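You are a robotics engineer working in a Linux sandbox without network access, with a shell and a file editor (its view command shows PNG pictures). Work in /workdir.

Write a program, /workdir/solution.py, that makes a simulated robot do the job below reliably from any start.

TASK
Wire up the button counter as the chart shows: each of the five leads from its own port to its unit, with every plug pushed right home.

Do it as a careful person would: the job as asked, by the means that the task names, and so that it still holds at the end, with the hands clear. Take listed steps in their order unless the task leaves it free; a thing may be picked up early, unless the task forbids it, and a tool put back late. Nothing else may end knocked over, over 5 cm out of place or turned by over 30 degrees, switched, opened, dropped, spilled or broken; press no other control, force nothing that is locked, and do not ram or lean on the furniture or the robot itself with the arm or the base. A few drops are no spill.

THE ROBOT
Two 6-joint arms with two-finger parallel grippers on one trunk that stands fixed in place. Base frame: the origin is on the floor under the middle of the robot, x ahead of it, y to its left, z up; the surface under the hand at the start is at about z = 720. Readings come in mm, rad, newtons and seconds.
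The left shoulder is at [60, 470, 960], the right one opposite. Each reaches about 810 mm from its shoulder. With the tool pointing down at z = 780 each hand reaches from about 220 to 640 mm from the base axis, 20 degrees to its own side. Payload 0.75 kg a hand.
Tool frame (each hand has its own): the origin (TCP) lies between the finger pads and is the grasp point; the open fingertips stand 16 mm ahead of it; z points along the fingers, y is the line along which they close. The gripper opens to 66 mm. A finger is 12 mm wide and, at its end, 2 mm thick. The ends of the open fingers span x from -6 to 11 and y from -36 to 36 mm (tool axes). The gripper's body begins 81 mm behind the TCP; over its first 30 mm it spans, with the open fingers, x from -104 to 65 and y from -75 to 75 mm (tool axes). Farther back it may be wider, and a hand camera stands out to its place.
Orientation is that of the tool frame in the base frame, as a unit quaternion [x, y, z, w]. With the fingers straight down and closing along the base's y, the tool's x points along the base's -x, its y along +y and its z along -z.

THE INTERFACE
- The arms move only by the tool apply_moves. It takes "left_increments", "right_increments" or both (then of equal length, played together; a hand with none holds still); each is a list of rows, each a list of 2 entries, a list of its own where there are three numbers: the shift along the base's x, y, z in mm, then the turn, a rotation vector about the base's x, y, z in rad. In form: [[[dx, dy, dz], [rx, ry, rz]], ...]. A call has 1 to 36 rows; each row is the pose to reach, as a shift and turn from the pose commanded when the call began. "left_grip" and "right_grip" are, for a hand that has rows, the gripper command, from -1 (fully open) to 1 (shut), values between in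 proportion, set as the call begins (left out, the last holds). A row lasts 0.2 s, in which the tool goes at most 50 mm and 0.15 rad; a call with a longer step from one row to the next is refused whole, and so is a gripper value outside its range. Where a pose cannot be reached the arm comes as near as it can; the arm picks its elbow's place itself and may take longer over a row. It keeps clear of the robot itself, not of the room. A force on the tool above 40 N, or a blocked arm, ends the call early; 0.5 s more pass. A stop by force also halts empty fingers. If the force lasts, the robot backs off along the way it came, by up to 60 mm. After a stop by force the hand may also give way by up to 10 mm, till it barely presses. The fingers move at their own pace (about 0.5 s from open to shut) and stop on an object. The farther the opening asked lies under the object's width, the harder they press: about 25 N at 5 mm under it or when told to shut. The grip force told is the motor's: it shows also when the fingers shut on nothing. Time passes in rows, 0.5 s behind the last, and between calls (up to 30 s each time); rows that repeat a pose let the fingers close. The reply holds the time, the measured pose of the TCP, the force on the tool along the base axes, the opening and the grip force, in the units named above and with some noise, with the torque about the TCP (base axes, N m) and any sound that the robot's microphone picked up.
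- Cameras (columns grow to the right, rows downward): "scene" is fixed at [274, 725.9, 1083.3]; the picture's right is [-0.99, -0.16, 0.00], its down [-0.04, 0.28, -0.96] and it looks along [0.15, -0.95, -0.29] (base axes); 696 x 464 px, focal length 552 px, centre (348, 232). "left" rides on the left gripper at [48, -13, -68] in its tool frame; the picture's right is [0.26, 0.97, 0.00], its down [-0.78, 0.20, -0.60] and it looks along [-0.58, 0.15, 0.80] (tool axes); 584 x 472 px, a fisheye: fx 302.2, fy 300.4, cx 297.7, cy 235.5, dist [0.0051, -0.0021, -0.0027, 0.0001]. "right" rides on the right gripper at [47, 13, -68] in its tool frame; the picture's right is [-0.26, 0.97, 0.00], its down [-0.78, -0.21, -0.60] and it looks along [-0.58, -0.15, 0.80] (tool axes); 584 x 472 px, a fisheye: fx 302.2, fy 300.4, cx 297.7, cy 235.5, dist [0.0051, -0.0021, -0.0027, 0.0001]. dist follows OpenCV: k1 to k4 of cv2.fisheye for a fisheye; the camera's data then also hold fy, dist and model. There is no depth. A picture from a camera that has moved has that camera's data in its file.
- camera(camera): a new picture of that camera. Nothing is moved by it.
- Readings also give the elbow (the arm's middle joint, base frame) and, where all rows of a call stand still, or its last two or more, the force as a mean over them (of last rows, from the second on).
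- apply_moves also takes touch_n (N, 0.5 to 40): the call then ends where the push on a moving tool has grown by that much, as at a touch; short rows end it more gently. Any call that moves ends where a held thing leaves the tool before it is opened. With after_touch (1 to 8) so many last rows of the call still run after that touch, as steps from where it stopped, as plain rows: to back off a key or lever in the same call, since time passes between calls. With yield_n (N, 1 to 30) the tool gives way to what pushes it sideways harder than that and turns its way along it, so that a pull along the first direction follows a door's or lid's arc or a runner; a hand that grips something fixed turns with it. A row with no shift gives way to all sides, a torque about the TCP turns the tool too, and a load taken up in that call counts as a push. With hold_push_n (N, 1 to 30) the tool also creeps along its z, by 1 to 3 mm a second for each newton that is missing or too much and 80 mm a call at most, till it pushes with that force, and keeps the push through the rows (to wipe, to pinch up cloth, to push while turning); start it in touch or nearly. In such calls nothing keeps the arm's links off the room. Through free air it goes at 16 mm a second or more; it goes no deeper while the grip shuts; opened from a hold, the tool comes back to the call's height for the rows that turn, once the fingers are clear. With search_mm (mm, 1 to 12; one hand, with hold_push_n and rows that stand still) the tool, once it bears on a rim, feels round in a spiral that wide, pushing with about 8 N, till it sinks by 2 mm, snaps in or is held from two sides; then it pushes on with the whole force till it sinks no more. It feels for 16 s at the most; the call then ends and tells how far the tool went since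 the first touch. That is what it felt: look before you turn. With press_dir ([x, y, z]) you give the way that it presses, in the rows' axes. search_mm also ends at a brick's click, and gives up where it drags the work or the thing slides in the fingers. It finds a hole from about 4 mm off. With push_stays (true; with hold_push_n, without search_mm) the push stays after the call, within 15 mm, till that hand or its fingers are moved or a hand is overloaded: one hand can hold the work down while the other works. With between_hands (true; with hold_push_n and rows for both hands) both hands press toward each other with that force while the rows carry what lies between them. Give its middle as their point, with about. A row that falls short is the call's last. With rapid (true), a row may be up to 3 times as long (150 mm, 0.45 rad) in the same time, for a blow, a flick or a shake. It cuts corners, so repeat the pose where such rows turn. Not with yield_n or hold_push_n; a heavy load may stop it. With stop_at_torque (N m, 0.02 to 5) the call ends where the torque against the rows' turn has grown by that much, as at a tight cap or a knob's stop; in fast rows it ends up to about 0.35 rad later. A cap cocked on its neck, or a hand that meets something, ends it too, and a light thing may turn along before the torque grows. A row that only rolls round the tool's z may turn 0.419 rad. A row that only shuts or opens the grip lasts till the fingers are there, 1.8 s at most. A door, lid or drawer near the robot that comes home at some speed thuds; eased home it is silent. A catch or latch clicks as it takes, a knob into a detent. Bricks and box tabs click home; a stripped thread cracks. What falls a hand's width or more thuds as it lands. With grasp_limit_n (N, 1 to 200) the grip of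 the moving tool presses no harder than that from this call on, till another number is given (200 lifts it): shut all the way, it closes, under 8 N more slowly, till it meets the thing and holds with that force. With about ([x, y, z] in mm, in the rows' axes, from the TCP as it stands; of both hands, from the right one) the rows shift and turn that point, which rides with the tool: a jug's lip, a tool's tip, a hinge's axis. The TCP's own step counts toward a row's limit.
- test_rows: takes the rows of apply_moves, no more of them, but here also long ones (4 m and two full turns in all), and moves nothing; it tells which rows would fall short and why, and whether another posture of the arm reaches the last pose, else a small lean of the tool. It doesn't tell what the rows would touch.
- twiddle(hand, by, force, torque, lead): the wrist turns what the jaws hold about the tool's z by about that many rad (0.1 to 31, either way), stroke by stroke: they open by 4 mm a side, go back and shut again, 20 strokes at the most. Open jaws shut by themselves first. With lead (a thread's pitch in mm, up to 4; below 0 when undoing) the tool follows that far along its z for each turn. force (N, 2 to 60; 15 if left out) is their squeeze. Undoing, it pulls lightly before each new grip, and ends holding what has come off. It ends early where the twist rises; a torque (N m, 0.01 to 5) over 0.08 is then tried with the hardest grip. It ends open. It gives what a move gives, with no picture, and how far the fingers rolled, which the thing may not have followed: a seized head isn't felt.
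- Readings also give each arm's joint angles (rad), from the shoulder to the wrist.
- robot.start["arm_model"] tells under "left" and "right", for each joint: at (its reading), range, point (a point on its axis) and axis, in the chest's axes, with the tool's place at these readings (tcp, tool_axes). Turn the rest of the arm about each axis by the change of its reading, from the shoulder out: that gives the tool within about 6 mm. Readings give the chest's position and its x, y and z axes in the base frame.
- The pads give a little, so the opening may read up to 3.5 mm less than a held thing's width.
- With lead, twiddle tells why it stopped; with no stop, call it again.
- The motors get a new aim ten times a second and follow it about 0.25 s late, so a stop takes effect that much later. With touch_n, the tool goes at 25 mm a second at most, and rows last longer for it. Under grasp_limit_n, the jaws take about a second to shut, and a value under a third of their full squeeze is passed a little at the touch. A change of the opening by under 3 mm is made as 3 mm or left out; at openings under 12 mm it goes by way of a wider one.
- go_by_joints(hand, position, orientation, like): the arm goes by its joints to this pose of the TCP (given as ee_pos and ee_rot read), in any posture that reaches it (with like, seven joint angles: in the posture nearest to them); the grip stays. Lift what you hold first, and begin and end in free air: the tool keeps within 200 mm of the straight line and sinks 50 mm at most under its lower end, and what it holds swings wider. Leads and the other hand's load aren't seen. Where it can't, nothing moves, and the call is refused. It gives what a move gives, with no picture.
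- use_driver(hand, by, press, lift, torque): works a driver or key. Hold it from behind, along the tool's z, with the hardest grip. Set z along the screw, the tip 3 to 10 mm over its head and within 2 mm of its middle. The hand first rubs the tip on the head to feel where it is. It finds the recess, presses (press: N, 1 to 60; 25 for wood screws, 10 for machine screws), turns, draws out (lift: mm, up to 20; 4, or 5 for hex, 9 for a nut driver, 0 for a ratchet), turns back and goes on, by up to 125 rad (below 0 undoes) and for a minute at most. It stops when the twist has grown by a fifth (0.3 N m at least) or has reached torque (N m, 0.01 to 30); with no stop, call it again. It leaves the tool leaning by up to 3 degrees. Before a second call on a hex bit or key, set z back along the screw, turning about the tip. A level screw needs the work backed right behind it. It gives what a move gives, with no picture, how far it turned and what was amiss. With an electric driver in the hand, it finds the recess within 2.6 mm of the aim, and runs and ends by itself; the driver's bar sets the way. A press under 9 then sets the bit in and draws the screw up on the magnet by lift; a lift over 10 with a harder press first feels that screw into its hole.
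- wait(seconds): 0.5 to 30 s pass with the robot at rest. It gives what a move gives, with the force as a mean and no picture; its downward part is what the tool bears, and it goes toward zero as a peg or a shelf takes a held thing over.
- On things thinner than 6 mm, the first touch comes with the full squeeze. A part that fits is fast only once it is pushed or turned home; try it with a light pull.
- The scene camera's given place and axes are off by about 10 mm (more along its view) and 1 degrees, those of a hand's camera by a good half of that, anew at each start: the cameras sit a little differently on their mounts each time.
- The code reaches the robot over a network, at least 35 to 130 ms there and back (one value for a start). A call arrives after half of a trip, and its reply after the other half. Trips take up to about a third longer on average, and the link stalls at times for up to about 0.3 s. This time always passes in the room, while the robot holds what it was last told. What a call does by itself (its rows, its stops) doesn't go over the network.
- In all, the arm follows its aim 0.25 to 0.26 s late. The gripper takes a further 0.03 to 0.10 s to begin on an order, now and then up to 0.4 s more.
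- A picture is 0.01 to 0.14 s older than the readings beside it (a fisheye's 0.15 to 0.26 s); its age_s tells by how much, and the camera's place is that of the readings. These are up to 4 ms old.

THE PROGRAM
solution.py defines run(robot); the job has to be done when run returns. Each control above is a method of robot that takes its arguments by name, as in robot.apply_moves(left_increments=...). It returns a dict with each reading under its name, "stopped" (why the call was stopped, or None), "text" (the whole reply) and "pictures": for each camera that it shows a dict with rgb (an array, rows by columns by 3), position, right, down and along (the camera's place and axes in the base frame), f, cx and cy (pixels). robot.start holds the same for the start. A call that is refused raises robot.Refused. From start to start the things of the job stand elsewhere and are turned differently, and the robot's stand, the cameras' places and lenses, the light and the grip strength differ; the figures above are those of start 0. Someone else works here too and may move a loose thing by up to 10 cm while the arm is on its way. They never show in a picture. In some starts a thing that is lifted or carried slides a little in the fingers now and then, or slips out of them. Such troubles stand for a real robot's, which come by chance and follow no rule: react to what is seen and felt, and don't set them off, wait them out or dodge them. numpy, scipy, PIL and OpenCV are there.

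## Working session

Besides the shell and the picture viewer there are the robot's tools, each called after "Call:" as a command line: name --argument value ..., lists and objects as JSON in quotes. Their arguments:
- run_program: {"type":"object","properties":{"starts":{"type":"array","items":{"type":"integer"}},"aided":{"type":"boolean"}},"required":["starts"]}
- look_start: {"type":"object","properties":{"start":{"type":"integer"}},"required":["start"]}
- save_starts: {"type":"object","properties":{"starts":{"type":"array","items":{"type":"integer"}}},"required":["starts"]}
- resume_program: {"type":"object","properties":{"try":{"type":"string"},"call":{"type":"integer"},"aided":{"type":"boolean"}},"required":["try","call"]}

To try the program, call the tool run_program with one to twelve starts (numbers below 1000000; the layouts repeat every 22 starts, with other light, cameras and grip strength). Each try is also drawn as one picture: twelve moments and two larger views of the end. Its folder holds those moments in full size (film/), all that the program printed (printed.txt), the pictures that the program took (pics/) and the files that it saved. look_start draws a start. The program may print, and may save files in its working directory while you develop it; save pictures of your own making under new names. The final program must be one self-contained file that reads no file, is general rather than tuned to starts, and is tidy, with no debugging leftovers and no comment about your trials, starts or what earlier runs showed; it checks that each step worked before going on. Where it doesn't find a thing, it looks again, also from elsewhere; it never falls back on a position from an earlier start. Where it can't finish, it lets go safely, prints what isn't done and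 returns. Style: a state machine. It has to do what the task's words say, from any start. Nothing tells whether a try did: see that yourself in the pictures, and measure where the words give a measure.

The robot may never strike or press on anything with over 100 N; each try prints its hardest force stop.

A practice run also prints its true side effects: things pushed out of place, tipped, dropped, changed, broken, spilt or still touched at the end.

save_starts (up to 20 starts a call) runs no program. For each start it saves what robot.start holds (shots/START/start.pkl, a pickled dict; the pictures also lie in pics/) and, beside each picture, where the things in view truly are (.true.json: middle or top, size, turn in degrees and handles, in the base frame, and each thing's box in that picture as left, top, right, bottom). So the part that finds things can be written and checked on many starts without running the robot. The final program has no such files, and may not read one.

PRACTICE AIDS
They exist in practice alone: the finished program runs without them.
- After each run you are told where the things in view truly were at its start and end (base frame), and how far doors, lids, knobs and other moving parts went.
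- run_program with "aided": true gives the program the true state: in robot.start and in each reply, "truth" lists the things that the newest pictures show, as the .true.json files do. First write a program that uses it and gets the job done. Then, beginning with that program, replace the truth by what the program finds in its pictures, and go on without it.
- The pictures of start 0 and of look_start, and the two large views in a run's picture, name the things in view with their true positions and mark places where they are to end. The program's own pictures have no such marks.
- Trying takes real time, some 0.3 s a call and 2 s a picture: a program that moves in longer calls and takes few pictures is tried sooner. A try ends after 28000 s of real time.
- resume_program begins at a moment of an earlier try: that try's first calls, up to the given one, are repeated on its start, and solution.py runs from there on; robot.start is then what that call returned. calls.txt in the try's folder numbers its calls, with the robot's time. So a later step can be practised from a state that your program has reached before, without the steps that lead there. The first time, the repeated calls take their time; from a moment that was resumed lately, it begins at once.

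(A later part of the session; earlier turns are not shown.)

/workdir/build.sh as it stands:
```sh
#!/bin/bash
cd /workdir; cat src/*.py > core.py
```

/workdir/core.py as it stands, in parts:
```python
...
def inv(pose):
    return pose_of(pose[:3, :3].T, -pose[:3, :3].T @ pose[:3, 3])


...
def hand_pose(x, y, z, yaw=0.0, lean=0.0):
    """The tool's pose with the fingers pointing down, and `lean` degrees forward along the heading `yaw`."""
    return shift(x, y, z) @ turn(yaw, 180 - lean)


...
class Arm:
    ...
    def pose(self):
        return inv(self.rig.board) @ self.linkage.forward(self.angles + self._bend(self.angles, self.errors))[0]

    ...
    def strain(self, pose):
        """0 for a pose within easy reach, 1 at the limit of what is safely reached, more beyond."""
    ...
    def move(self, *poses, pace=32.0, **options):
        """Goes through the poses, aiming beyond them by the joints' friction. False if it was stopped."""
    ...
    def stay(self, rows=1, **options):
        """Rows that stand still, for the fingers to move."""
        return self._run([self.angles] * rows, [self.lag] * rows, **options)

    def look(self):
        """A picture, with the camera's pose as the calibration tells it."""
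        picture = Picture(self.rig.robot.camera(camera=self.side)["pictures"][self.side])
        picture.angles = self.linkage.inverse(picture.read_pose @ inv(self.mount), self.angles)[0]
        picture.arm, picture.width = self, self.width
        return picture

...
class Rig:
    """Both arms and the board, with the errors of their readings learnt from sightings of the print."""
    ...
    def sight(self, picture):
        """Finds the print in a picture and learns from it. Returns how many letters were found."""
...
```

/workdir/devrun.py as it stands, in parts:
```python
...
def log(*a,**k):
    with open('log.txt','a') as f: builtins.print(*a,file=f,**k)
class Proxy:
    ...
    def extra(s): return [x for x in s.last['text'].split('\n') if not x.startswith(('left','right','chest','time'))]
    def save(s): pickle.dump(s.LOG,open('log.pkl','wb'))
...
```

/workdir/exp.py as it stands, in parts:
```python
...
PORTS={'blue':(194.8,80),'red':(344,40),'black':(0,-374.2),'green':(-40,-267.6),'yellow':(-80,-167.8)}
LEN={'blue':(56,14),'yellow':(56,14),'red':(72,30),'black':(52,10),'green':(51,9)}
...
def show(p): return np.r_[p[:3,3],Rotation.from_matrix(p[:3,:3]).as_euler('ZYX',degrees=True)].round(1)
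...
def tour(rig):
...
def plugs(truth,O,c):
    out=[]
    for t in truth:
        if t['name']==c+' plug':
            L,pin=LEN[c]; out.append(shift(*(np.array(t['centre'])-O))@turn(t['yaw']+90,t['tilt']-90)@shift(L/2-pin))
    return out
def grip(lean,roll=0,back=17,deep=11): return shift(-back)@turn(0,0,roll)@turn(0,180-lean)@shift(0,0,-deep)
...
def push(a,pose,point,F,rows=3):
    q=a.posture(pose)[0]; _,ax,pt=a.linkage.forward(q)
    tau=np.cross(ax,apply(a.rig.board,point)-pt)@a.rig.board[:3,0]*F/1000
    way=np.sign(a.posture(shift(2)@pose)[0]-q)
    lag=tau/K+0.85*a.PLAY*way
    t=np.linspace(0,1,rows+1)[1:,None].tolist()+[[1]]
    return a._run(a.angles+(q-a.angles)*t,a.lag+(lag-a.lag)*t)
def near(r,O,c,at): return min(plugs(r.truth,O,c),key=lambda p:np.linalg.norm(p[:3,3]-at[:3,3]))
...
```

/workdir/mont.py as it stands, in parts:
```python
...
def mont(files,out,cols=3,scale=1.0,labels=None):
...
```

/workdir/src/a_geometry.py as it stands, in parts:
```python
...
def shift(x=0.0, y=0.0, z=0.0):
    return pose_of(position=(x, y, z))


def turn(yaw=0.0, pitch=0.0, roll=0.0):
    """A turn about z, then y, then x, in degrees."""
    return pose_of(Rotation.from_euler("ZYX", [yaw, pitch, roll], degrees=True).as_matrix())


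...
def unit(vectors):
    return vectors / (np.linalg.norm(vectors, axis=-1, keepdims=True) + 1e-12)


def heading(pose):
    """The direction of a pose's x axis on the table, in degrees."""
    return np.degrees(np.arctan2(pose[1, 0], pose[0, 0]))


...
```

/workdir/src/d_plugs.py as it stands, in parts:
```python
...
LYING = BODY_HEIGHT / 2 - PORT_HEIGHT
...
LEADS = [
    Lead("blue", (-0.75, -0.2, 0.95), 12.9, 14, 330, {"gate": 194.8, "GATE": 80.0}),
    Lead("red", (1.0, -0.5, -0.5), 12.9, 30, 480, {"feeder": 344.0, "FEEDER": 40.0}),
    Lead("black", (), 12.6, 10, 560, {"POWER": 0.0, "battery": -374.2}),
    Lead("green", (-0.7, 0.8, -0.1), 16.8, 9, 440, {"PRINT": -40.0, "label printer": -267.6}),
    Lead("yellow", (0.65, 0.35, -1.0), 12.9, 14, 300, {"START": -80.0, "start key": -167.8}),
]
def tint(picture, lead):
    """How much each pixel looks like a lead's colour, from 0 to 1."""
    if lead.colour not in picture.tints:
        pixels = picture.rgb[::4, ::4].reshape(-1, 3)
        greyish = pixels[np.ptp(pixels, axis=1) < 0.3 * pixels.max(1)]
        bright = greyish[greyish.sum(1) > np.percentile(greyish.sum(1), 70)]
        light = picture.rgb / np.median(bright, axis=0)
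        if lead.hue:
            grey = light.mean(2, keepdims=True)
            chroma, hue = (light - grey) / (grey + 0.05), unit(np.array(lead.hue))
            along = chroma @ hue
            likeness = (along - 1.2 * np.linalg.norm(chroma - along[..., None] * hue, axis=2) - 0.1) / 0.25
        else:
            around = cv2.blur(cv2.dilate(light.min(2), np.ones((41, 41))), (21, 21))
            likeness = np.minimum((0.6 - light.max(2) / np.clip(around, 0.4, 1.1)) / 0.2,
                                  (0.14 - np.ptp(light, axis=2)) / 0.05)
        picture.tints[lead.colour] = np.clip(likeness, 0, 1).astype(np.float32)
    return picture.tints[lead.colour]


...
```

```bash
cd /workdir && cat exp.py devrun.py pfit.py tfind.py solution.py
```

```text
from core import *
from devrun import *
PORTS={'blue':(194.8,80),'red':(344,40),'black':(0,-374.2),'green':(-40,-267.6),'yellow':(-80,-167.8)}
LEN={'blue':(56,14),'yellow':(56,14),'red':(72,30),'black':(52,10),'green':(51,9)}
TOUR={'right':[(-110,-40,60,0,42),(-90,-60,40,75,25),(-90,-150,60,5,35),(-80,-40,40,-45,25),(-70,-10,20,10,35),(-70,-270,60,-10,25)],
      'left':[(-110,130,60,-15,42),(-90,110,40,-75,25),(-80,200,70,-5,38),(-80,110,40,30,30),(-70,100,20,-10,38),(-70,300,60,-10,35)]}
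def show(p): return np.r_[p[:3,3],Rotation.from_matrix(p[:3,:3]).as_euler('ZYX',degrees=True)].round(1)
def park(a): a.move(hand_pose(-220,70+a.sign*400,170,0,5),pace=44)
def tour(rig):
    park(rig.arms[1])
    for a in rig.arms:
        for p in TOUR[a.side]:
            T=hand_pose(*p); a.move(T,pace=44); e=untwist(inv(T)@a.pose)
            pic=a.look(); c0=a.camera(pic); n=rig.sight(pic); d=untwist(inv(c0)@a.camera(pic))
            log(a.side,p,'strain %.2f'%a.strain(T),'err',e[:3].round(1),n,d[:3].round(1),np.degrees(d[3:]).round(1))
        park(a)
    b=rig.board[:3,3]; O=np.array([496.7+50*round((b[0]-497)/50),50*round(b[1]/50),765.5]); log('board',b,heading(rig.board),O)
    return O
def plugs(truth,O,c):
    out=[]
    for t in truth:
        if t['name']==c+' plug':
            L,pin=LEN[c]; out.append(shift(*(np.array(t['centre'])-O))@turn(t['yaw']+90,t['tilt']-90)@shift(L/2-pin))
    return out
def grip(lean,roll=0,back=17,deep=11): return shift(-back)@turn(0,0,roll)@turn(0,180-lean)@shift(0,0,-deep)
K=np.array([75,200,200,60,80,40.])
def push(a,pose,point,F,rows=3):
    q=a.posture(pose)[0]; _,ax,pt=a.linkage.forward(q)
    tau=np.cross(ax,apply(a.rig.board,point)-pt)@a.rig.board[:3,0]*F/1000
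    way=np.sign(a.posture(shift(2)@pose)[0]-q)
    lag=tau/K+0.85*a.PLAY*way
    t=np.linspace(0,1,rows+1)[1:,None].tolist()+[[1]]
    return a._run(a.angles+(q-a.angles)*t,a.lag+(lag-a.lag)*t)
def near(r,O,c,at): return min(plugs(r.truth,O,c),key=lambda p:np.linalg.norm(p[:3,3]-at[:3,3]))
def fetch(r,rig,O,a,c,guess,lean=24):
    a.move(hand_pose(guess[0]-80,guess[1],200,0,5),pace=44,opening=66); a.look()
    ps=plugs(r.truth,O,c); ps=[p for p in ps if p[2,3]<-25]
    P=min(ps,key=lambda p:np.linalg.norm(p[:2,3]-guess)); log('==',c,show(P))
    P=shift(P[0,3],P[1,3],-38)@turn(heading(P)); T=P@grip(lean,back=15,deep=8); log('strain',a.strain(T))
    a.move(shift(z=50)@T,opening=40); rig.sight(a.look())
    a.move(shift(z=20)@T,opening=28); a.move(shift(z=10)@T); a.move(shift(z=-1.5)@T)
    a.stay(2,opening=0); log('shut',a.width,a.squeeze,(a.pose[:3,3]-T[:3,3])); a.look()
    P=shift(P[0,3],P[1,3],-38)@turn(heading(P)); G=inv(P)@a.pose
    H=inv(G); H[1,3]=0; G=inv(H)
    a.move(shift(z=60)@T)
    return G
"""logging proxy for experiments"""
import pickle, numpy as np, builtins, time, traceback
np.set_printoptions(precision=2,suppress=True,linewidth=220)
def log(*a,**k):
    with open('log.txt','a') as f: builtins.print(*a,file=f,**k)
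class Proxy:
    def __init__(s,r): s.r=r; s.start=r.start; s.Refused=r.Refused; s.n=0; s.truth={}; s.LOG=[('start',{},r.start)]; s.last=r.start; s.note(r.start)
    def note(s,rep):
        if rep.get('truth'): s.truth=rep['truth']
    def __getattr__(s,name):
        f=getattr(s.r,name)
        def call(**k):
            s.n+=1; rep=f(**k); s.note(rep); s.LOG.append((name,k,rep))
            if name!='camera': s.last=rep
            return rep
        return call
    def extra(s): return [x for x in s.last['text'].split('\n') if not x.startswith(('left','right','chest','time'))]
    def save(s): pickle.dump(s.LOG,open('log.pkl','wb'))
class Replay:
    """feeds a saved log back to the program"""
    class Refused(Exception): pass
    def __init__(s,run): s.L=pickle.load(open(f'/workdir/runs/{run}/log.pkl','rb')); s.start=s.L[0][2]; s.n=0
    def __getattr__(s,name):
        def call(**k):
            s.n+=1; assert s.L[s.n][0]==name,(s.n,name,s.L[s.n][0]); return s.L[s.n][2]
        return call
import sys; sys.path.insert(0,'/workdir')
from exp import *
from mont import mont
from scipy.optimize import least_squares
def load(run):
    """all pictures of a run, with a calibration from all of them"""
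    R=Replay(run); L=R.L
    class F: pass
    f=F(); f.start=L[0][2]; rig=Rig(f); A={a.side:a for a in rig.arms}; out=[]
    for n,(name,k,rep) in enumerate(L):
        if name=='apply_moves':
            for a in rig.arms: a._read(rep)
        if name=='camera' and k['camera'] in A:
            f.camera=lambda camera: rep; p=A[k['camera']].look(); p.n=n; p.truth=rep.get('truth'); p.letters=rig.sight(p); out.append(p)
    b=rig.board[:3,3]; O=np.array([496.7+50*round((b[0]-497)/50),50*round(b[1]/50),765.5])
    return rig,out,O
def outline(dims,eye):
    Lb,b,c,r,r1,r2,Lboot=dims[:7]
    half=np.array([Lb/2,b,c])-r; mid=np.array([-Lb/2,0,0]); P=[];N=[];D=[]
    e=eye-mid
    for k in range(3):
        i,j=(k+1)%3,(k+2)%3
        for si in(-1,1):
            for sj in (-1,1):
                if (si*e[i]>half[i])!=(sj*e[j]>half[j]):
                    n=12 if k==0 else 6
                    p=np.zeros((n,3));p[:,k]=np.linspace(-.9,.9,n)*half[k];p[:,i]=si*half[i];p[:,j]=sj*half[j]
                    d=np.eye(3)[k];nn=unit(np.cross(d,p[0]-e));nn*=np.sign(nn@p[0])
                    P.append(p+mid+r*nn);N.append(np.tile(nn,(n,1)));D.append(np.tile(d,(n,1)))
    for s in(-1,1):
        t=np.linspace(.3,.9,5)[:,None];nn=s*unit(np.cross([1,0,0],eye))
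        P.append(np.array([-1,0,0])*(Lb+t*Lboot)+nn*(r1+(r2-r1)*t));N.append(np.tile(nn,(5,1)));D.append(np.tile([1,0,0],(5,1)))
    return [np.vstack(x) for x in(P,N,D)]
HUE={'blue':(-.75,-.2,.95),'red':(1,-.5,-.5),'green':(-.7,.8,-.1),'yellow':(.65,.35,-1)}
def like(p,c):
    w=p.rgb/np.median(p.rgb[20:150,150:450].reshape(-1,3),0)
    if c=='black': return np.clip((0.5-w.max(2))/.25,0,1).astype(np.float32)
    ch=(w-w.mean(2,keepdims=True))/(w.mean(2,keepdims=True)+.05); h=unit(np.array(HUE[c])); al=ch@h
    return np.clip((al-1.2*np.linalg.norm(ch-al[...,None]*h,axis=2)-.1)/.3,0,1).astype(np.float32)
def edges(p,lk,V,P,N,D,reach):
    u=p.project(apply(V,P));t=unit(p.project(apply(V,P+.2*D))-u);n=np.c_[-t[:,1],t[:,0]]
    n*=np.sign(((p.project(apply(V,P+.2*N))-u)*n).sum(1))[:,None]
    s=np.arange(-reach-3,reach+3.1,.5);px=u[:,None]+s[None,:,None]*n[:,None]
    L=p.sample(px,lk);C=sum(p.sample(px+k*t[:,None],p.rgb) for k in(-1,0,1))/3
    g=np.linalg.norm(C[:,8:-4]-C[:,4:-8],axis=2)*np.clip(L[:,:-12]-L[:,12:],0,1)
    o=[summit(x) for x in g];off=np.array([-reach+.5*x[0][0] for x in o]);sc=np.array([x[1] for x in o])
    return u+off[:,None]*n,n,(sc>10)&p.shows(u)&(np.abs(off)<reach)
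if __name__=='__main__':
  ims=[]
  for run in sys.argv[1:]:
    rig,pics,O=load(run); print(run,rig.board[:3,3])
    for c in LEN:
        truth=[p for p in pics if p.arm.side=='right'][6].truth
        ps=plugs(truth,O,c)
        if not ps: continue
        P0=min(ps,key=lambda p:p[1,3])
        S=[(p,p.arm.camera(p)) for p in pics[13:] if np.linalg.norm(p.arm.camera(p)[:3,3]-P0[:3,3])<150]
        S=[(p,cam,like(p,c)) for p,cam in S if (lambda u:40<u[1]<230 and 200<u[0]<420)(p.project(apply(inv(cam),P0[:3,3])))]
        S=[s for s in S if np.linalg.norm(near(type('r',(),{'truth':s[0].truth}),O,c,P0)[:3,3]-P0[:3,3])<.5]
        d0=np.array([30,8.5 if c=='green' else 6.5,6,1.5,3.8,2.6,12]); x=np.zeros(4+6+6*len(S))
        pose=lambda x: shift(*x[:3])@P0@turn(x[3]); dims=lambda x:d0+np.r_[x[4:10],0]
        cam=lambda x,i:S[i][1]@twist(x[10+6*i:16+6*i])
        for reach in [12,8,4,3,2]:
            ob=[]
            for i,(p,_,lk) in enumerate(S):
                V=inv(cam(x,i))@pose(x);eye=inv(V)[:3,3];ob.append((eye,)+edges(p,lk,V,*outline(dims(x),eye),reach))
            hs=dims(x)[:3]*[.5,1,1]-dims(x)[3]
            def res(y,full=True):
                r=[]
                for i,(eye,u,n,ok) in enumerate(ob):
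                    P=outline(dims(y),eye)[0]
                    if len(P)!=len(u): P=outline(dims(x),eye)[0]
                    r.append(((S[i][0].project(apply(inv(cam(y,i))@pose(y),P))-u)*n).sum(1)[ok]/.3)
                r=np.concatenate(r); fs=max(1,reach-2)
                return np.r_[np.sign(r)*np.sqrt(fs**2*np.log1p((r/fs)**2)),y[:4]/5,y[4:10]/2,(y[10:].reshape(-1,6)/([.3]*3+[.001]*3)).ravel()] if full else r
            x=least_squares(res,x,x_scale=np.r_[np.ones(10),np.tile([1,1,1,.01,.01,.01],len(S))],max_nfev=8).x
        print(c,len(S),'pose',x[:4],'z',pose(x)[2,3].round(2),'dims',dims(x),'res',np.median(np.abs(res(x,False)*.3)).round(2),len(res(x,False)))
        for i in (0,len(S)-1):
            p=S[i][0];V=inv(cam(x,i))@pose(x);im=cv2.resize(p.rgb.astype(np.uint8)[...,::-1],None,fx=3,fy=3,interpolation=cv2.INTER_CUBIC)
            P=outline(dims(x),inv(V)[:3,3])[0]; P=np.vstack([P,[[k,0,0] for k in range(0,LEN[c][1]+3,2)]])
            for q in p.project(apply(V,P)): cv2.circle(im,(int(q[0]*3+1.5),int(q[1]*3+1.5)),2,(255,0,255),-1)
            m=(p.project(apply(V,[-8,0,0]))*3).astype(int); ims.append(im[max(0,m[1]-230):m[1]+200,m[0]-200:m[0]+200])
  mont(ims[:10],'tmp/m.png',5,.9)
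import sys; sys.path.insert(0,'/workdir')
import pfit,core,time
from exp import *
from mont import mont
def draw(p,cam,lead,P,im,k=1,held=False):
    V=inv(cam)@P; pts=core.outline(lead,inv(V)[:3,3],held)[0]
    for q in p.project(apply(V,np.vstack([pts,[[lead.pin,0,0]]]))): cv2.circle(im,(int((q[0]+.5)*k),int((q[1]+.5)*k)),1,(255,0,255),-1)
if __name__=='__main__':
  for run in sys.argv[1:]:
    rig,pics,O=pfit.load(run); t=time.time(); E=[];miss=0;false=0
    for p in pics:
        cam=p.arm.camera(p); s=''
        at=cam[:3,3]+cam[:3,:3]@p.rays([298,110])*((LYING-cam[2,3])/(cam[:3,:3]@p.rays([298,110]))[2])
        for lead in LEADS:
            T=plugs(p.truth,O,lead.colour)
            for P,sh in find_plugs(p,cam,lead,at,200):
                d=min([show(inv(Q)@P) for Q in T],key=lambda d:np.linalg.norm(d[:3]),default=np.ones(6)*99)
                bad=np.linalg.norm(d[:3])>5 or abs(d[3])>6
                if bad: s+=' BAD %s %s %.2f %s'%(lead.colour,show(P)[:4],sh,d)
                else: E.append(np.r_[d,sh,np.linalg.norm(cam[:3,3]-P[:3,3])]); s+=' %s%.1f'%(lead.colour[:3],sh)
        print(p.n,p.arm.side[0],s)
    E=np.array(E); print((time.time()-t)/len(pics),E.mean(0),E.std(0))
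import sys; sys.path.insert(0,'/workdir')
from exp import *
def run(robot):
    r=Proxy(robot)
    try: go(r)
    except Exception: log(traceback.format_exc())
    r.save()
def go(r):
    rig=Rig(r); O=tour(rig); a=rig.arms[0]
    for c,k,guess in [('yellow',0,(-70,-220)),('green',0,(-120,-440)),('red',1,(-200,-300)),('black',1,(-240,-350))]:
        G=fetch(r,rig,O,a,c,guess); pin=LEN[c][1]; port=shift(0,PORTS[c][k],0); tip=port@shift(-pin)
        a.move(tip@shift(-60,0,35)@G,tip@shift(-30,0,0)@G); a.move(tip@shift(-20)@G); rig.sight(a.look())
        at=lambda: show(inv(tip)@a.pose@inv(G)@shift(pin)@shift(-pin))
        tr=lambda: show(inv(tip)@near(r,O,c,a.pose))
        for dy,dz in [(0,0),(1,0),(-1,0),(0,1),(0,-1),(2,0),(-2,0),(0,2),(0,-2),(3,0),(0,3),(0,-3),(0,0)]:
            o=tip@shift(0,dy,dz)
            a.move(o@shift(-20)@G); a.move(o@shift(-10)@G); a.move(o@shift(-2)@G); p1=at(); t1=tr()
            a.move(shift(6)@a.pose); log((dy,dz),p1[:3],t1[[0,1,2,4]],'->',at()[:3],tr()[[0,1,2,4]],a.force,r.extra())
            if (dy,dz)!=(0,0): a.move(shift(-10)@a.pose)
        a.look()
        a.move(port@shift(-pin/3)@G); log('in',at(),tr(),a.force,r.extra())
        for F in [4,8,12,16,20,25,30]:
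            push(a,shift(min(2,-(a.pose@inv(G))[0,3]+1))@port@shift((a.pose@inv(G))[0,3])@G,port[:3,3],F); log('push',F,at(),tr(),a.force,r.extra())
            if 'snap' in r.last['text']: break
        a.look(); push(a,a.pose,port[:3,3],0); log('relax',at(),tr(),a.force)
        a.stay(2,opening=26); T=a.pose; a.move(shift(-10,0,40)@T); a.look(); log('end',tr())
        a.move(shift(-60,0,90)@T)
```

```bash
cd /workdir && ls runs && ls runs/010_start3 runs/010_start3/pics | head -80 && cat runs/010_start3/log.txt | cut -c1-220 | head -120
```

```text
002_start1
004_start2
005_start3
006_start13
006_start3
007_start1
007_start10
007_start14
007_start17
007_start5
007_start9
008_start1
008_start5
009_start0
010_start3
011_start14
011_start3
012_start17
012_start9
013_start3
014_start17
runs/010_start3:
calls.txt
film
film.png
log.pkl
log.txt
pics
printed.txt
solution.py

runs/010_start3/pics:
000_left.json
000_left.png
000_right.json
000_right.png
000_scene.json
000_scene.png
004_right.json
004_right.png
007_right.json
007_right.png
009_right.json
009_right.png
012_right.json
012_right.png
014_right.json
014_right.png
018_left.json
018_left.png
021_left.json
021_left.png
023_left.json
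023_left.png
026_left.json
026_left.png
028_left.json
028_left.png
032_right.json
032_right.png
039_right.json
039_right.png
046_right.json
046_right.png
050_right.json
050_right.png
057_right.json
057_right.png
062_right.json
062_right.png
065_right.json
065_right.png
067_right.json
067_right.png
069_right.json
069_right.png
073_right.json
073_right.png
080_right.json
080_right.png
086_right.json
086_right.png
089_right.json
089_right.png
093_right.json
093_right.png
097_right.json
097_right.png
100_right.json
100_right.png
102_right.json
102_right.png
104_right.json
104_right.png
107_right.json
107_right.png
112_right.json
112_right.png
118_right.json
118_right.png
122_right.json
right (-110, -40, 60, 0, 42) strain 0.00 err [ 7.1 -5.7  1.5] 43 [ 29.8 -13.3 -39.7] [ 0.9 -0.1  1.3]
right (-100, -110, 30, 55, 28) strain 0.62 err [-2.1  3.  -0.1] 42 [-2.8 -1.1 -3.7] [ 0.2 -0.6 -0.5]
right (-100, -200, 50, -10, 28) strain 0.27 err [-7.9  3.8 -1.8] 22 [1.5 0.  1.6] [-0.1 -0.  -0.1]
right (-90, -120, 30, -65, 22) strain 0.00 err [ 3.   4.6 -1.3] 10 [0. 0. 0.] [ 0. -0. -0.]
right (-80, -20, 10, 10, 30) strain 0.14 err [6.6 4.6 7.1] 33 [-0.1  0.5  0.4] [ 0.1 -0.1 -0. ]
left (-110, 130, 60, -15, 42) strain 0.00 err [4.1 9.  3.1] 36 [ -4.    4.4 -20.1] [-0.4  0.7 -0.3]
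left (-100, 150, 30, -55, 28) strain 0.23 err [-0.7 -1.2  0.2] 27 [11.   2.4 -5.4] [-0.6  1.2  0.4]
left (-100, 270, 40, 0, 28) strain 0.00 err [-5.  -0.9 -0.5] 5 [0. 0. 0.] [0. 0. 0.]
left (-90, 200, 30, 65, 22) strain 0.79 err [ 1.6 -0.1  1.8] 4 [0. 0. 0.] [0. 0. 0.]
left (-80, 130, 10, -10, 30) strain 0.25 err [ 9.3  2.2 10.7] 13 [0. 0. 0.] [0. 0. 0.]
board [ 553.52 -104.51  765.5 ] -0.4331933615606189 [ 545 -100  764]
== yellow 1 [ -50.2 -380.   -38.   -91.     0.     0. ]
strain 0.025964538361095493
above [-0.5  1.   1.1 -0.1 -0.3 -0.3]
touch [-1.1 -2.  -1.5  0.1 -0.   0.6] [-2.03 -0.38  1.81] [-1.  -0.7 -1.2] ["stopped in row 5 (right hand): the force on the tool changed by as much as was asked; the commanded pose now lies on the row's line, as far alo
shut 12.0 27.9 [-1.74 -0.78  2.11]
held 18 [-40.    0.8  -1.8   0.   -1.    0. ] [-39.5   0.8   0.2   0.1   0.3   0.2] 12.0
before [-18.    0.    0.5   1.   -2.   -0. ] [-18.5   0.2  -0.3   0.2  -0.   -0.1] [-4.8 -1.7  1. ]
51 push 18.700000000000003 [-5.  -0.1 -4.7  0.6  5.4 -1.6] [-1.4 -0.1  3. ] ['the right tool went since the first touch: [8.6, -1.2, 0.1]', 'stopped in row 2 (right hand): it sank and bears again, or is held from two sid
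after [-7.1 -1.  -3.9  1.   8.   0. ]
open [-5.3  0.4 -4.8  0.6  5.4 -1.4] [-2.1 -0.5 -0.5]
end [-7.  -1.  -0.7  1.   3.   0. ]
== yellow 0 [-25.8  15.8 -38.   20.    0.    0. ]
strain 0.2735293119717441
above [ 0.1 -0.1 -0.3 -0.1 -0.1  0. ]
touch [ 0.1 -0.7 -5.4  0.5  0.3  0.1] [-1.73 -1.36  5.02] [-1.9 -1.4  0.5] ["stopped in row 4 (right hand): the force on the tool changed by as much as was asked; the commanded pose now lies on the row's line, as far alo
shut 12.0 28.0 [-2.21 -1.17  4.91]
held 22 [-36.   -0.2  -4.   -1.    0.    0. ] [-38.1  -0.7   0.1  -0.6   0.1  -0.1] 12.0
before [-19.   0.   0.   0.   0.   0.] [-19.1  -0.2  -0.   -0.2  -0.1  -0. ] [-1.9 -0.5  1.7]
81 push 18.10000000000001 [-11.5  -1.6  -6.    0.9   3.2  -2.2] [-15.2  -2.6  -2.3] ['the right tool went since the first touch: [1.4, -0.3, 0.6]']
after [-12.   -2.8  -4.7   1.    3.    0. ]
open [  6.5 -13.6   1.8   0.    1.4  -2.3] [-1.5 -1.2 -0.2]
end [-18.4  -4.4 -37.8 -14.   -1.    0. ]
== green 1 [-108.  -448.4  -38.   -83.     0.     0. ]
strain 0.012788104729907386
above [ 0.7 -1.1 -0.   0.3  0.1  0.3]
touch [-2.9  0.9 -4.   0.1 -0.3 -0.4] [ 0.99 -1.04  4.77] [-1.6  0.6  1.9] ["stopped in row 4 (right hand): the force on the tool changed by as much as was asked; the commanded pose now lies on the row's line, as far alo
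shut 16.0 28.5 [ 1.09 -0.67  4.89]
held 10 [-34.5  -0.4  -5.7   0.   -1.    0. ] [-35.2   0.2  -2.3   0.3   0.1   0. ] 16.0
before [-13.5   0.6   1.6   0.   -2.    0. ] [-13.7   0.5   0.1  -0.1  -0.1   0.3] [ 4.7  0.6 -3.3]
116 push 18.200000000000017 [-4.9  2.8  1.1  0.2  2.6 -0.3] [-14.6  -2.4  -6.6] ['the right tool went since the first touch: [2.7, 0.0, -0.7]']
after [-7.5  2.9  1.8  1.   4.   0. ]
open [ 8.2  1.4  9.   0.3  0.5 -0.1] [-1.5 -1.3 -1.7]
end [-13.8 -11.3 -38.   11.    0.    0. ]
== black 1 [-221.2 -467.   -38.   -87.     0.     0. ]
strain 0.18386393679154106
above [ 0.1  0.1 -0.5 -0.5  0.   0.1]
touch [-0.7  1.9 -2.8  0.9 -0.2 -0.1] [1.92 0.52 2.83] [-0.6  0.8  4.5] ["stopped in row 5 (right hand): the force on the tool changed by as much as was asked; the commanded pose now lies on the row's line, as far along 
shut 12.0 27.8 [2.06 1.17 3.06]
held 11 [-31.    1.2  -3.    0.    0.    0. ] [-34.1   1.5  -0.1   0.3  -0.3   0.1] 12.0
before [-15.   -0.8   0.    0.    0.    0. ] [-14.7  -0.1   0.4  -0.1  -0.1   0. ] [ 3.7  0.  -2.1]
148 push 4.599999999999994 [ 2.1 -0.7  0.1  0.   3.7  0.1] [-1.8  0.6  6.1] ['the right tool went since the first touch: [7.0, -0.1, -0.8]', 'heard: snap', 'stopped in row 2 (right hand): it sank and bears again, or is h
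after [ 2.  -0.8  2.   0.   0.   0. ]
open [ 1.4 -0.5 -0.4 -0.2  4.   0. ] [-0.8 -0.1 -0.5]
end [ 2.  -0.8  2.   0.   0.   0. ]
== red 1 [-177.5 -182.   -38.   -85.     0.     0. ]
strain 9.761145976907487e-05
above [-0.5 -0.4 -0.2 -0.1  0.   0.1]
touch [-1.6 -0.9 -2.6  0.  -0.5  0. ] [-0.84 -0.58  2.97] [0.2 1.6 3.9] ["stopped in row 5 (right hand): the force on the tool changed by as much as was asked; the commanded pose now lies on the row's line, as far along 
shut 12.5 28.3 [-1.03 -0.09  2.99]
held 11 [-51.   -0.1  -3.3  -1.   -7.    0. ] [-55.4  -0.9  -3.2  -0.3  -0.   -0.3] 12.0
before [-34.2  -1.    1.5   0.  -14.    0. ] [-34.3  -0.2  -0.1  -0.2  -0.1  -0.1] [ 4.5  5.1 -1.5]
183 push 6.699999999999989 [-21.9   1.2   6.3   0.1   2.7  -1.5] [4.6 4.8 3. ] ['the right tool went since the first touch: [6.0, -0.8, 0.2]', 'stopped in row 2 (right hand): it sank and bears again, or is held from two 
after [-22.1   0.    9.2   0.  -12.    0. ]
open [-22.9   1.    6.7  -0.1   3.   -1.5] [-6.7 -4.9  0.2]
end [-21.   -2.6  -1.5   4.    5.   -0. ]
```

View /workdir/start0/pics/000_scene.png

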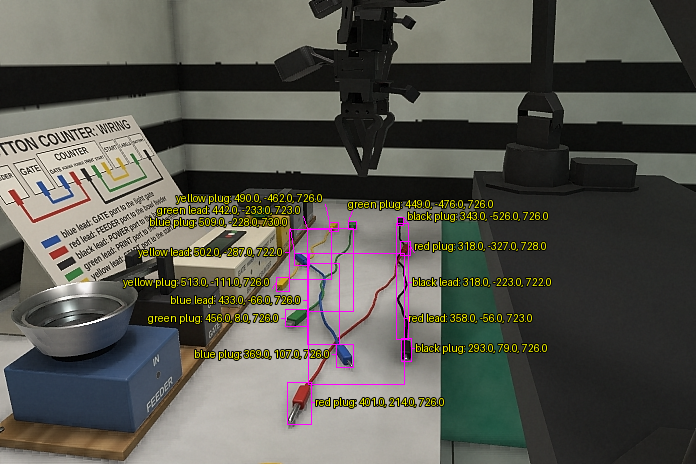

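```bash
cd /workdir && cat mont.py && ls runs/010_start3/pics/*right.png | xargs -n1 basename | tr '\n' ' ' && cd runs/010_start3/pics && python3 /workdir/mont.py /workdir/tmp/m.png 3 1 039_right.png 046_right.png 050_right.png 080_right.png 107_right.png 112_right.png
```

```text
import sys,cv2,numpy as np
def mont(files,out,cols=3,scale=1.0,labels=None):
    ims=[cv2.imread(f) if isinstance(f,str) else f for f in files]
    ims=[cv2.resize(i,None,fx=scale,fy=scale,interpolation=cv2.INTER_CUBIC if scale>1 else cv2.INTER_AREA) for i in ims]
    h=max(i.shape[0] for i in ims);w=max(i.shape[1] for i in ims)
    rows=(len(ims)+cols-1)//cols
    M=np.zeros((rows*h,cols*w,3),np.uint8)
    for k,i in enumerate(ims):
        r,c=divmod(k,cols)
        M[r*h:r*h+i.shape[0],c*w:c*w+i.shape[1]]=i
        l=labels[k] if labels else (files[k][-24:] if isinstance(files[k],str) else str(k))
        cv2.putText(M,l,(c*w+3,r*h+14),0,0.45,(0,0,0),3);cv2.putText(M,l,(c*w+3,r*h+14),0,0.45,(0,255,255),1)
    cv2.imwrite(out,M)
if __name__=='__main__':
    mont(sys.argv[4:],sys.argv[1],int(sys.argv[2]),float(sys.argv[3]))
000_right.png 004_right.png 007_right.png 009_right.png 012_right.png 014_right.png 032_right.png 039_right.png 046_right.png 050_right.png 057_right.png 062_right.png 065_right.png 067_right.png 069_right.png 073_right.png 080_right.png 086_right.png 089_right.png 093_right.png 097_right.png 100_right.png 102_right.png 104_right.png 107_right.png 112_right.png 118_right.png 122_right.png 129_right.png 136_right.png 139_right.png 141_right.png 143_right.png 146_right.png 151_right.png 155_right.png 158_right.png 165_right.png 171_right.png 174_right.png 176_right.png 178_right.png 181_right.png 188_right.png 193_right.png 196_right.png 203_right.png 209_right.png 212_right.png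 214_right.png 216_right.png 
```

View /workdir/tmp/m.png

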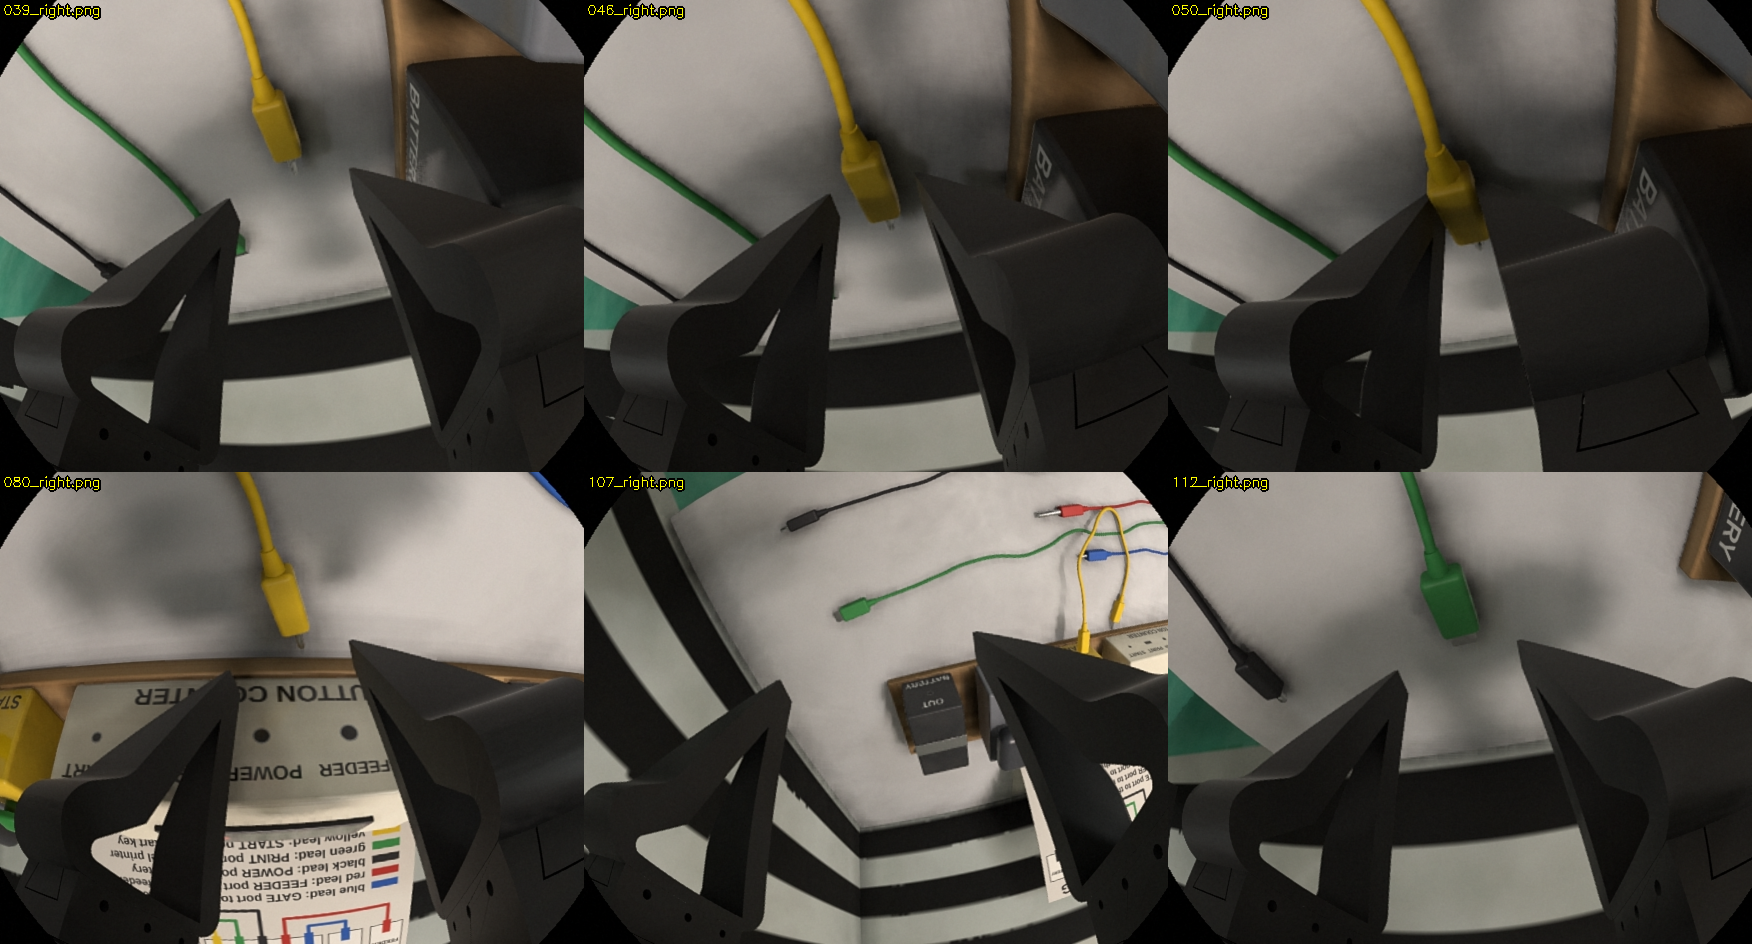

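```bash
cd /workdir/runs/010_start3/pics && python3 - <<'E'
import cv2,sys
sys.path.insert(0,'/workdir')
from mont import mont
fs=['057','062','065','069','097','129','136','139','171','174','203','209']
ims=[cv2.imread(f+'_right.png')[110:330,200:420] for f in fs]
mont(ims,'/workdir/tmp/m.png',4,2,fs)
E
```

```text
(no output)
```

View /workdir/tmp/m.png

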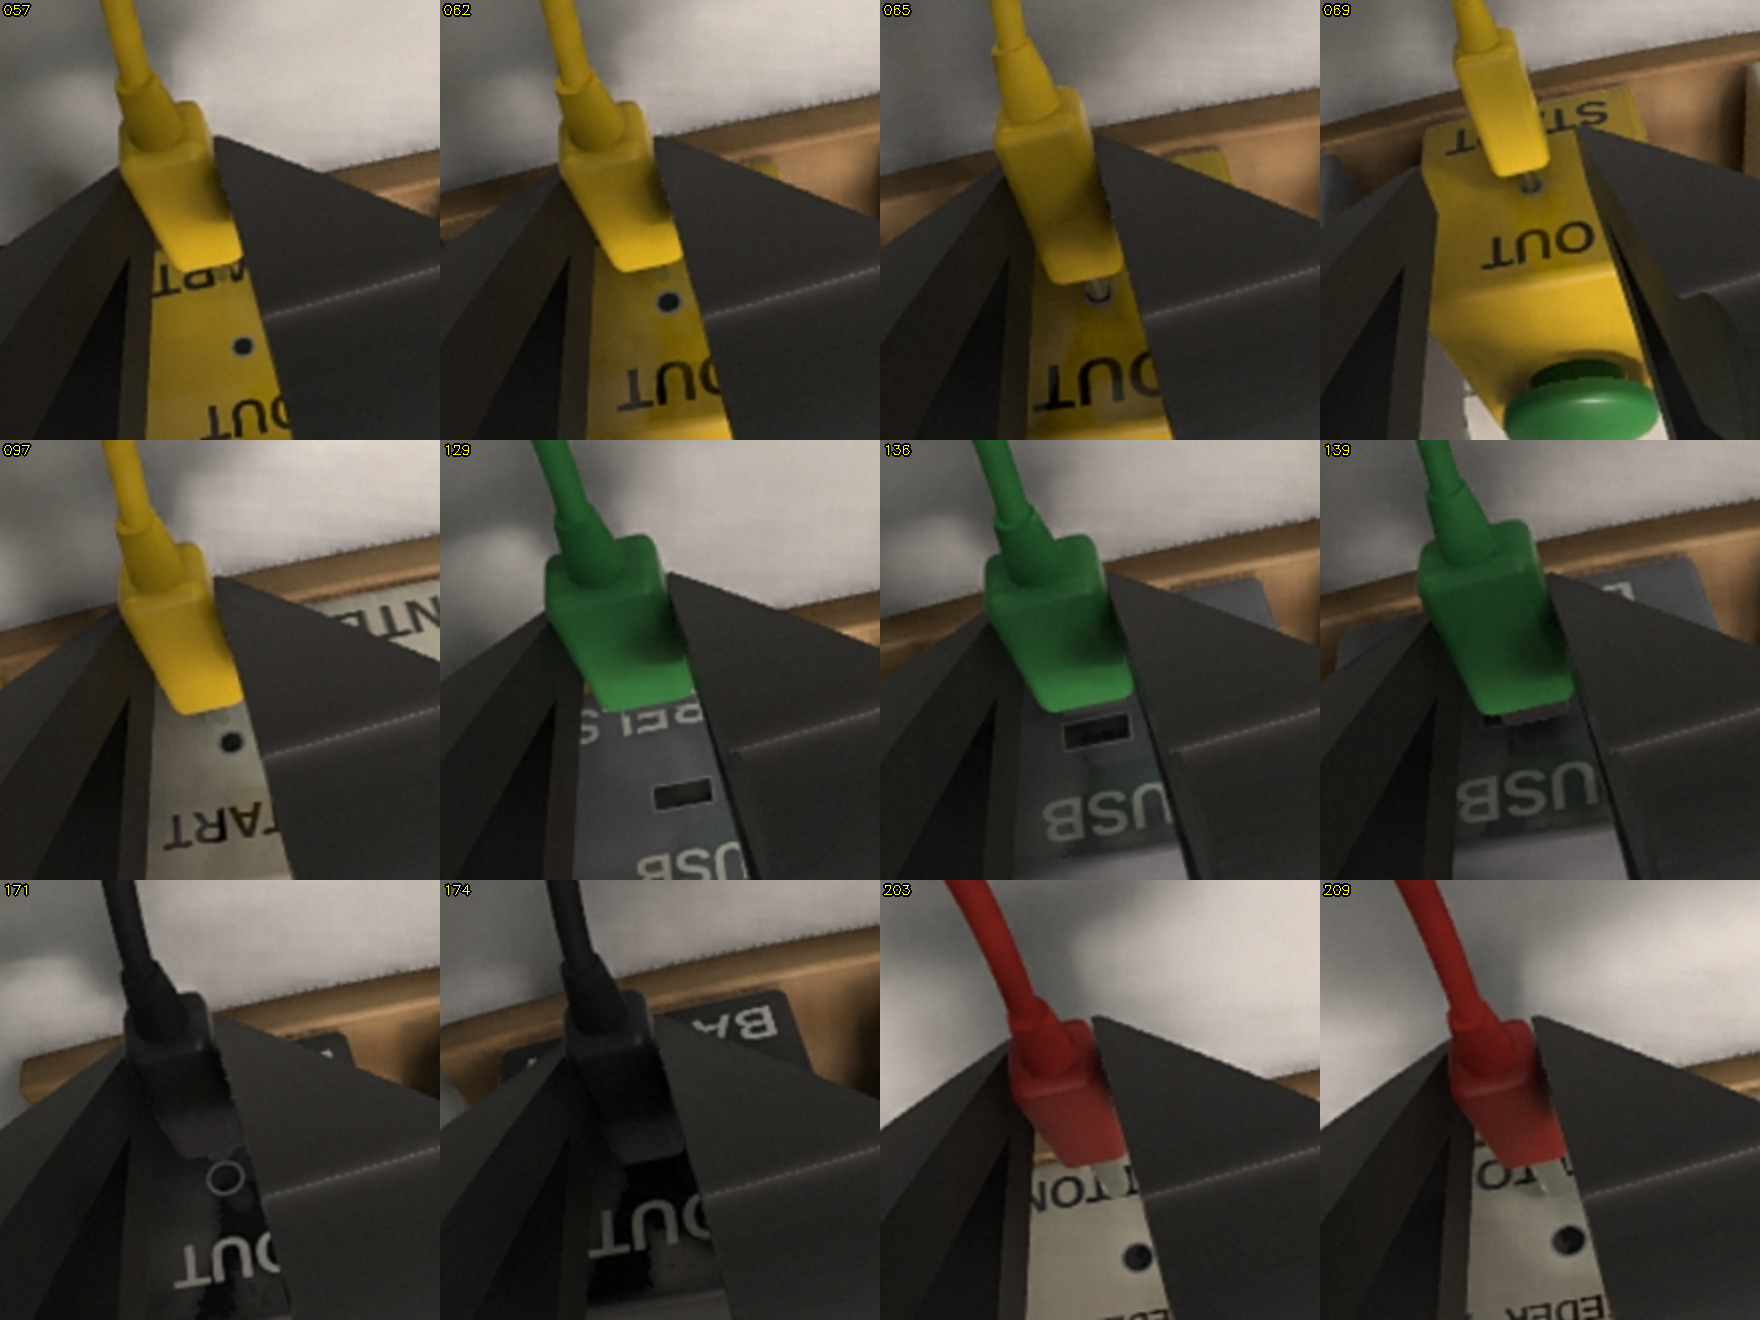

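```bash
cd /workdir && python3 - <<'E'
import re
s=open('src/d_plugs.py').read()
s=s.replace('(-0.75, -0.2, 0.95)','(-0.44, -0.12, 0.56)').replace('(1.0, -0.5, -0.5)','(0.70, -0.32, -0.38)').replace('(-0.7, 0.8, -0.1)','(-0.29, 0.44, -0.16)').replace('(0.65, 0.35, -1.0)','(0.44, 0.22, -0.66)')
s=s.replace('''            chroma, hue = (light - grey) / (grey + 0.05), unit(np.array(lead.hue))
            along = chroma @ hue
            likeness = (along - 1.2 * np.linalg.norm(chroma - along[..., None] * hue, axis=2) - 0.1) / 0.25
''','''            chroma, hue = (light - grey) / (grey + 0.05) / np.linalg.norm(lead.hue), unit(np.array(lead.hue))
            along = chroma @ hue
            likeness = (along - 1.6 * np.linalg.norm(chroma - along[..., None] * hue, axis=2) - 0.2) / 0.35
''')
open('src/d_plugs.py','w').write(s)
s=open('exp.py').read()
i=s.index('def fetch')
s=s[:i]+'''def low(lean,clear): # depth along the tool at which the tips clear the table by so much
    l=np.radians(lean); return (17.7*np.cos(l)+8.98*np.sin(l)-6+clear)/np.cos(l)
def fetch(r,rig,O,a,c,guess,lean=24,back=15):
    a.move(hand_pose(guess[0]-80,guess[1],200,0,5),pace=44,opening=66); a.look()
    ps=plugs(r.truth,O,c); ps=[p for p in ps if p[2,3]<-25]
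    P=min(ps,key=lambda p:np.linalg.norm(p[:2,3]-guess)); log('==',c,show(P))
    P=shift(P[0,3],P[1,3],LYING)@turn(heading(P)); T=P@grip(lean,back=back,deep=low(lean,0.7)); log('strain',a.strain(T))
    a.move(shift(z=50)@T,opening=40); rig.sight(a.look())
    a.move(shift(z=20)@T,opening=28); a.look(); a.move(shift(z=10)@T); a.move(T); log('down',(a.pose[:3,3]-T[:3,3]),a.force,r.extra())
    a.stay(2,opening=0); log('shut',a.width,a.squeeze,(a.pose[:3,3]-T[:3,3]),a.force); a.look()
    H=inv(a.pose)@P; H[1,3]=0; G=inv(H)
    a.move(shift(z=60)@T); a.look(); log('held',show(inv(a.pose@inv(G))@near(r,O,c,a.pose)))
    return G
'''
open('exp.py','w').write(s)
E
./build.sh && cat > solution.py <<'E'
import sys; sys.path.insert(0,'/workdir')
from exp import *
def run(robot):
    r=Proxy(robot)
    try: go(r)
    except Exception: log(traceback.format_exc())
    r.save()
def go(r):
    rig=Rig(r); O=tour(rig); a=rig.arms[0]
    for c,k,guess in [('yellow',0,(-70,-220)),('green',0,(-120,-440)),('red',1,(-200,-300)),('black',1,(-240,-350))]:
        G=fetch(r,rig,O,a,c,guess); pin=LEN[c][1]; port=shift(0,PORTS[c][k],0); tip=port@shift(-pin)
        a.move(tip@shift(-60,0,35)@G,tip@shift(-30,0,0)@G); a.move(tip@shift(-20)@G); rig.sight(a.look())
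        at=lambda: show(inv(tip)@a.pose@inv(G))
        tr=lambda: show(inv(tip)@near(r,O,c,a.pose))
        for dy,dz in [(0,0),(1,0),(-1,0),(0,1),(0,-1),(2,0),(-2,0),(0,2),(0,-2),(3,0),(0,3),(0,-3),(0,0)]:
            o=tip@shift(0,dy,dz)
            a.move(o@shift(-20)@G); a.move(o@shift(-10)@G); a.move(o@shift(-2)@G); p1=at(); t1=tr()
            a.move(shift(6)@a.pose); log((dy,dz),p1[:3],t1[[0,1,2,4]],'->',at()[:3],tr()[[0,1,2,4]],a.force,r.extra())
            if (dy,dz)!=(0,0): a.move(shift(-10)@a.pose)
        a.look()
        a.move(port@shift(-pin/3)@G); log('in',at(),tr(),a.force,r.extra())
        for F in [4,8,12,16,20,25,30]:
            push(a,shift(min(2,-(a.pose@inv(G))[0,3]+1))@port@shift((a.pose@inv(G))[0,3])@G,port[:3,3],F); log('push',F,at(),tr(),a.force,r.extra())
            if 'snap' in r.last['text']: break
        a.look(); push(a,a.pose,port[:3,3],0); log('relax',at(),tr(),a.force)
        a.stay(2,opening=26); T=a.pose; a.move(shift(-10,0,40)@T); a.look(); log('end',tr())
        a.move(shift(-60,0,90)@T)
E
python3 tfind.py 012_start17 | cut -c1-260 | tail -32
```

```text
9 r  blu0.9
11 r  BAD yellow [-38.7 148.3 -37.1  82.2] 0.87 [-7.2  4.7  2.4 -1.8  1.9 -1.5]
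13 r  gre1.0 BAD green [-125.  -410.2  -39.5   91.1] 0.61 [ -37.3    0.1    0.  -179.9    2.1   -2.3] yel0.5
16 l  BAD yellow [-41.6 154.3 -35.2  97.6] 0.84 [-1.4  8.2  4.3 13.6 -8.4 -7.3]
18 l  gre0.8 yel0.9
20 l  yel0.7
22 l  blu0.8 yel0.8
24 l  yel0.8
26 l  BAD yellow [-38.3 160.2 -35.5  84.9] 0.73 [ 4.8  5.6  4.   0.9 -0.2 -2.8]
29 r  blu0.8 red0.8 bla0.9 BAD black [ -92.9 -217.6  -39.4 -109.6] 0.52 [-119.5  154.5    0.1  -22.6   -2.7    8.7] gre1.0
32 r  gre0.8 yel1.0
35 r  gre0.8 yel0.7
38 r  yel1.0
42 r  gre0.9
45 r  gre1.0
48 r  gre0.9
51 r  gre0.9
54 r  gre0.7
58 r  gre0.8 BAD yellow [ -80.1 -228.3  -36.2  -96.7] 0.73 [ 5.8 -4.3  3.3 -0.7  0.8  5.5] BAD yellow [ -71.2 -189.3  -40.    72.5] 0.61 [-33.8   0.5  -0.5 168.5  10.1   4. ]
61 r  BAD red [-203.2 -277.8  -40.    88.1] 0.57 [ -31.3    1.2   -0.5 -178.9   -3.8    2. ] bla0.9
64 r  red0.8 bla0.8 gre0.9
67 r  bla0.9
71 r  red0.8 bla0.6
74 r  red0.9
77 r  red0.9 BAD green [-121.9 -452.2  -41.   -89.1] 0.67 [ 4.7  2.4 -1.5 -0.1  0.5  1.7] BAD green [-131.1 -405.6  -35.3   97.6] 0.55 [ -42.    -5.9    4.2 -173.4   -1.8    6.4]
80 r  red0.9 bla0.9
84 r  blu0.9 red0.8 BAD yellow [ -74.6 -228.   -42.3  -93.7] 0.70 [ 5.   1.1 -2.8  2.3  6.2 -7.7]
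87 r  blu0.9 red0.9 BAD black [-235.8 -337.3  -36.1  -78.4] 0.78 [-7.4  5.5  3.4  8.6 -4.5  3.4] yel0.9 BAD yellow [ -72.  -189.8  -38.5   84.3] 0.73 [ -33.3   -0.3    1.  -179.7   -0.5   -0.1]
90 r  blu0.9 yel0.6
93 r  blu0.7
96 r  blu0.8
0.8028459408703972 [  0.21   0.3   -0.27  -0.23  -0.09  -0.83   0.84 183.16] [ 1.32  0.85  0.96  0.88  1.57  3.02  0.1  88.93]
```

Call:
run_program --starts '[17]' --aided true

```text
start 17: the program ran to its end; ended at 494 s after 394 calls; force stops 0; side effects: none; picture: runs/015_start17/film.png
truly, at the start (base frame, mm): blue lead middle [380.0, 24.0, 722.0]; blue plug middle [380.0, 210.0, 726.0], turned 0.0 degrees; blue plug middle [380.0, -162.0, 726.0], turned 180.0 degrees; red lead middle [305.0, -79.0, 722.0]; red plug middle [319.0, 195.0, 726.0], turned -3.0 degrees; red plug middle [291.0, -353.0, 726.0], turned 177.0 degrees; black lead middle [239.0, -76.0, 722.0]; black plug middle [223.0, 227.0, 726.0], turned 3.0 degrees; black plug middle [255.0, -379.0, 726.0], turned -177.0 degrees; green lead middle [369.0, -238.0, 722.0]; green plug middle [366.0, 6.0, 726.0], turned 1.0 degrees; green plug middle [372.0, -481.0, 726.0], turned -179.0 degrees; yellow lead middle [443.0, -84.0, 722.0]; yellow plug middle [462.0, 91.0, 726.0], turned -6.0 degrees; yellow plug middle [423.0, -259.0, 726.0], turned 174.0 degrees
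truly, at the end (base frame, mm): blue lead middle [381.0, 24.0, 722.0]; blue plug middle [381.0, 210.0, 726.0], turned 1.0 degrees; blue plug middle [380.0, -162.0, 726.0], turned 180.0 degrees; red lead middle [311.0, 32.0, 733.0]; red plug middle [323.0, 242.0, 726.0], turned -12.0 degrees; red plug middle [491.0, -10.0, 766.0], turned -90.0 degrees; black lead middle [303.0, -214.0, 730.0]; black plug middle [221.0, 73.0, 726.0], turned 6.0 degrees; black plug middle [481.0, -425.0, 766.0], turned -91.0 degrees; green lead middle [304.0, -20.0, 729.0]; green plug middle [363.0, 127.0, 726.0], turned -75.0 degrees; green plug middle [466.0, -90.0, 729.0], turned -77.0 degrees; yellow lead middle [402.0, -38.0, 734.0]; yellow plug middle [467.0, 103.0, 726.0], turned -44.0 degrees; yellow plug middle [483.0, -130.0, 766.0], turned -90.0 degrees
```

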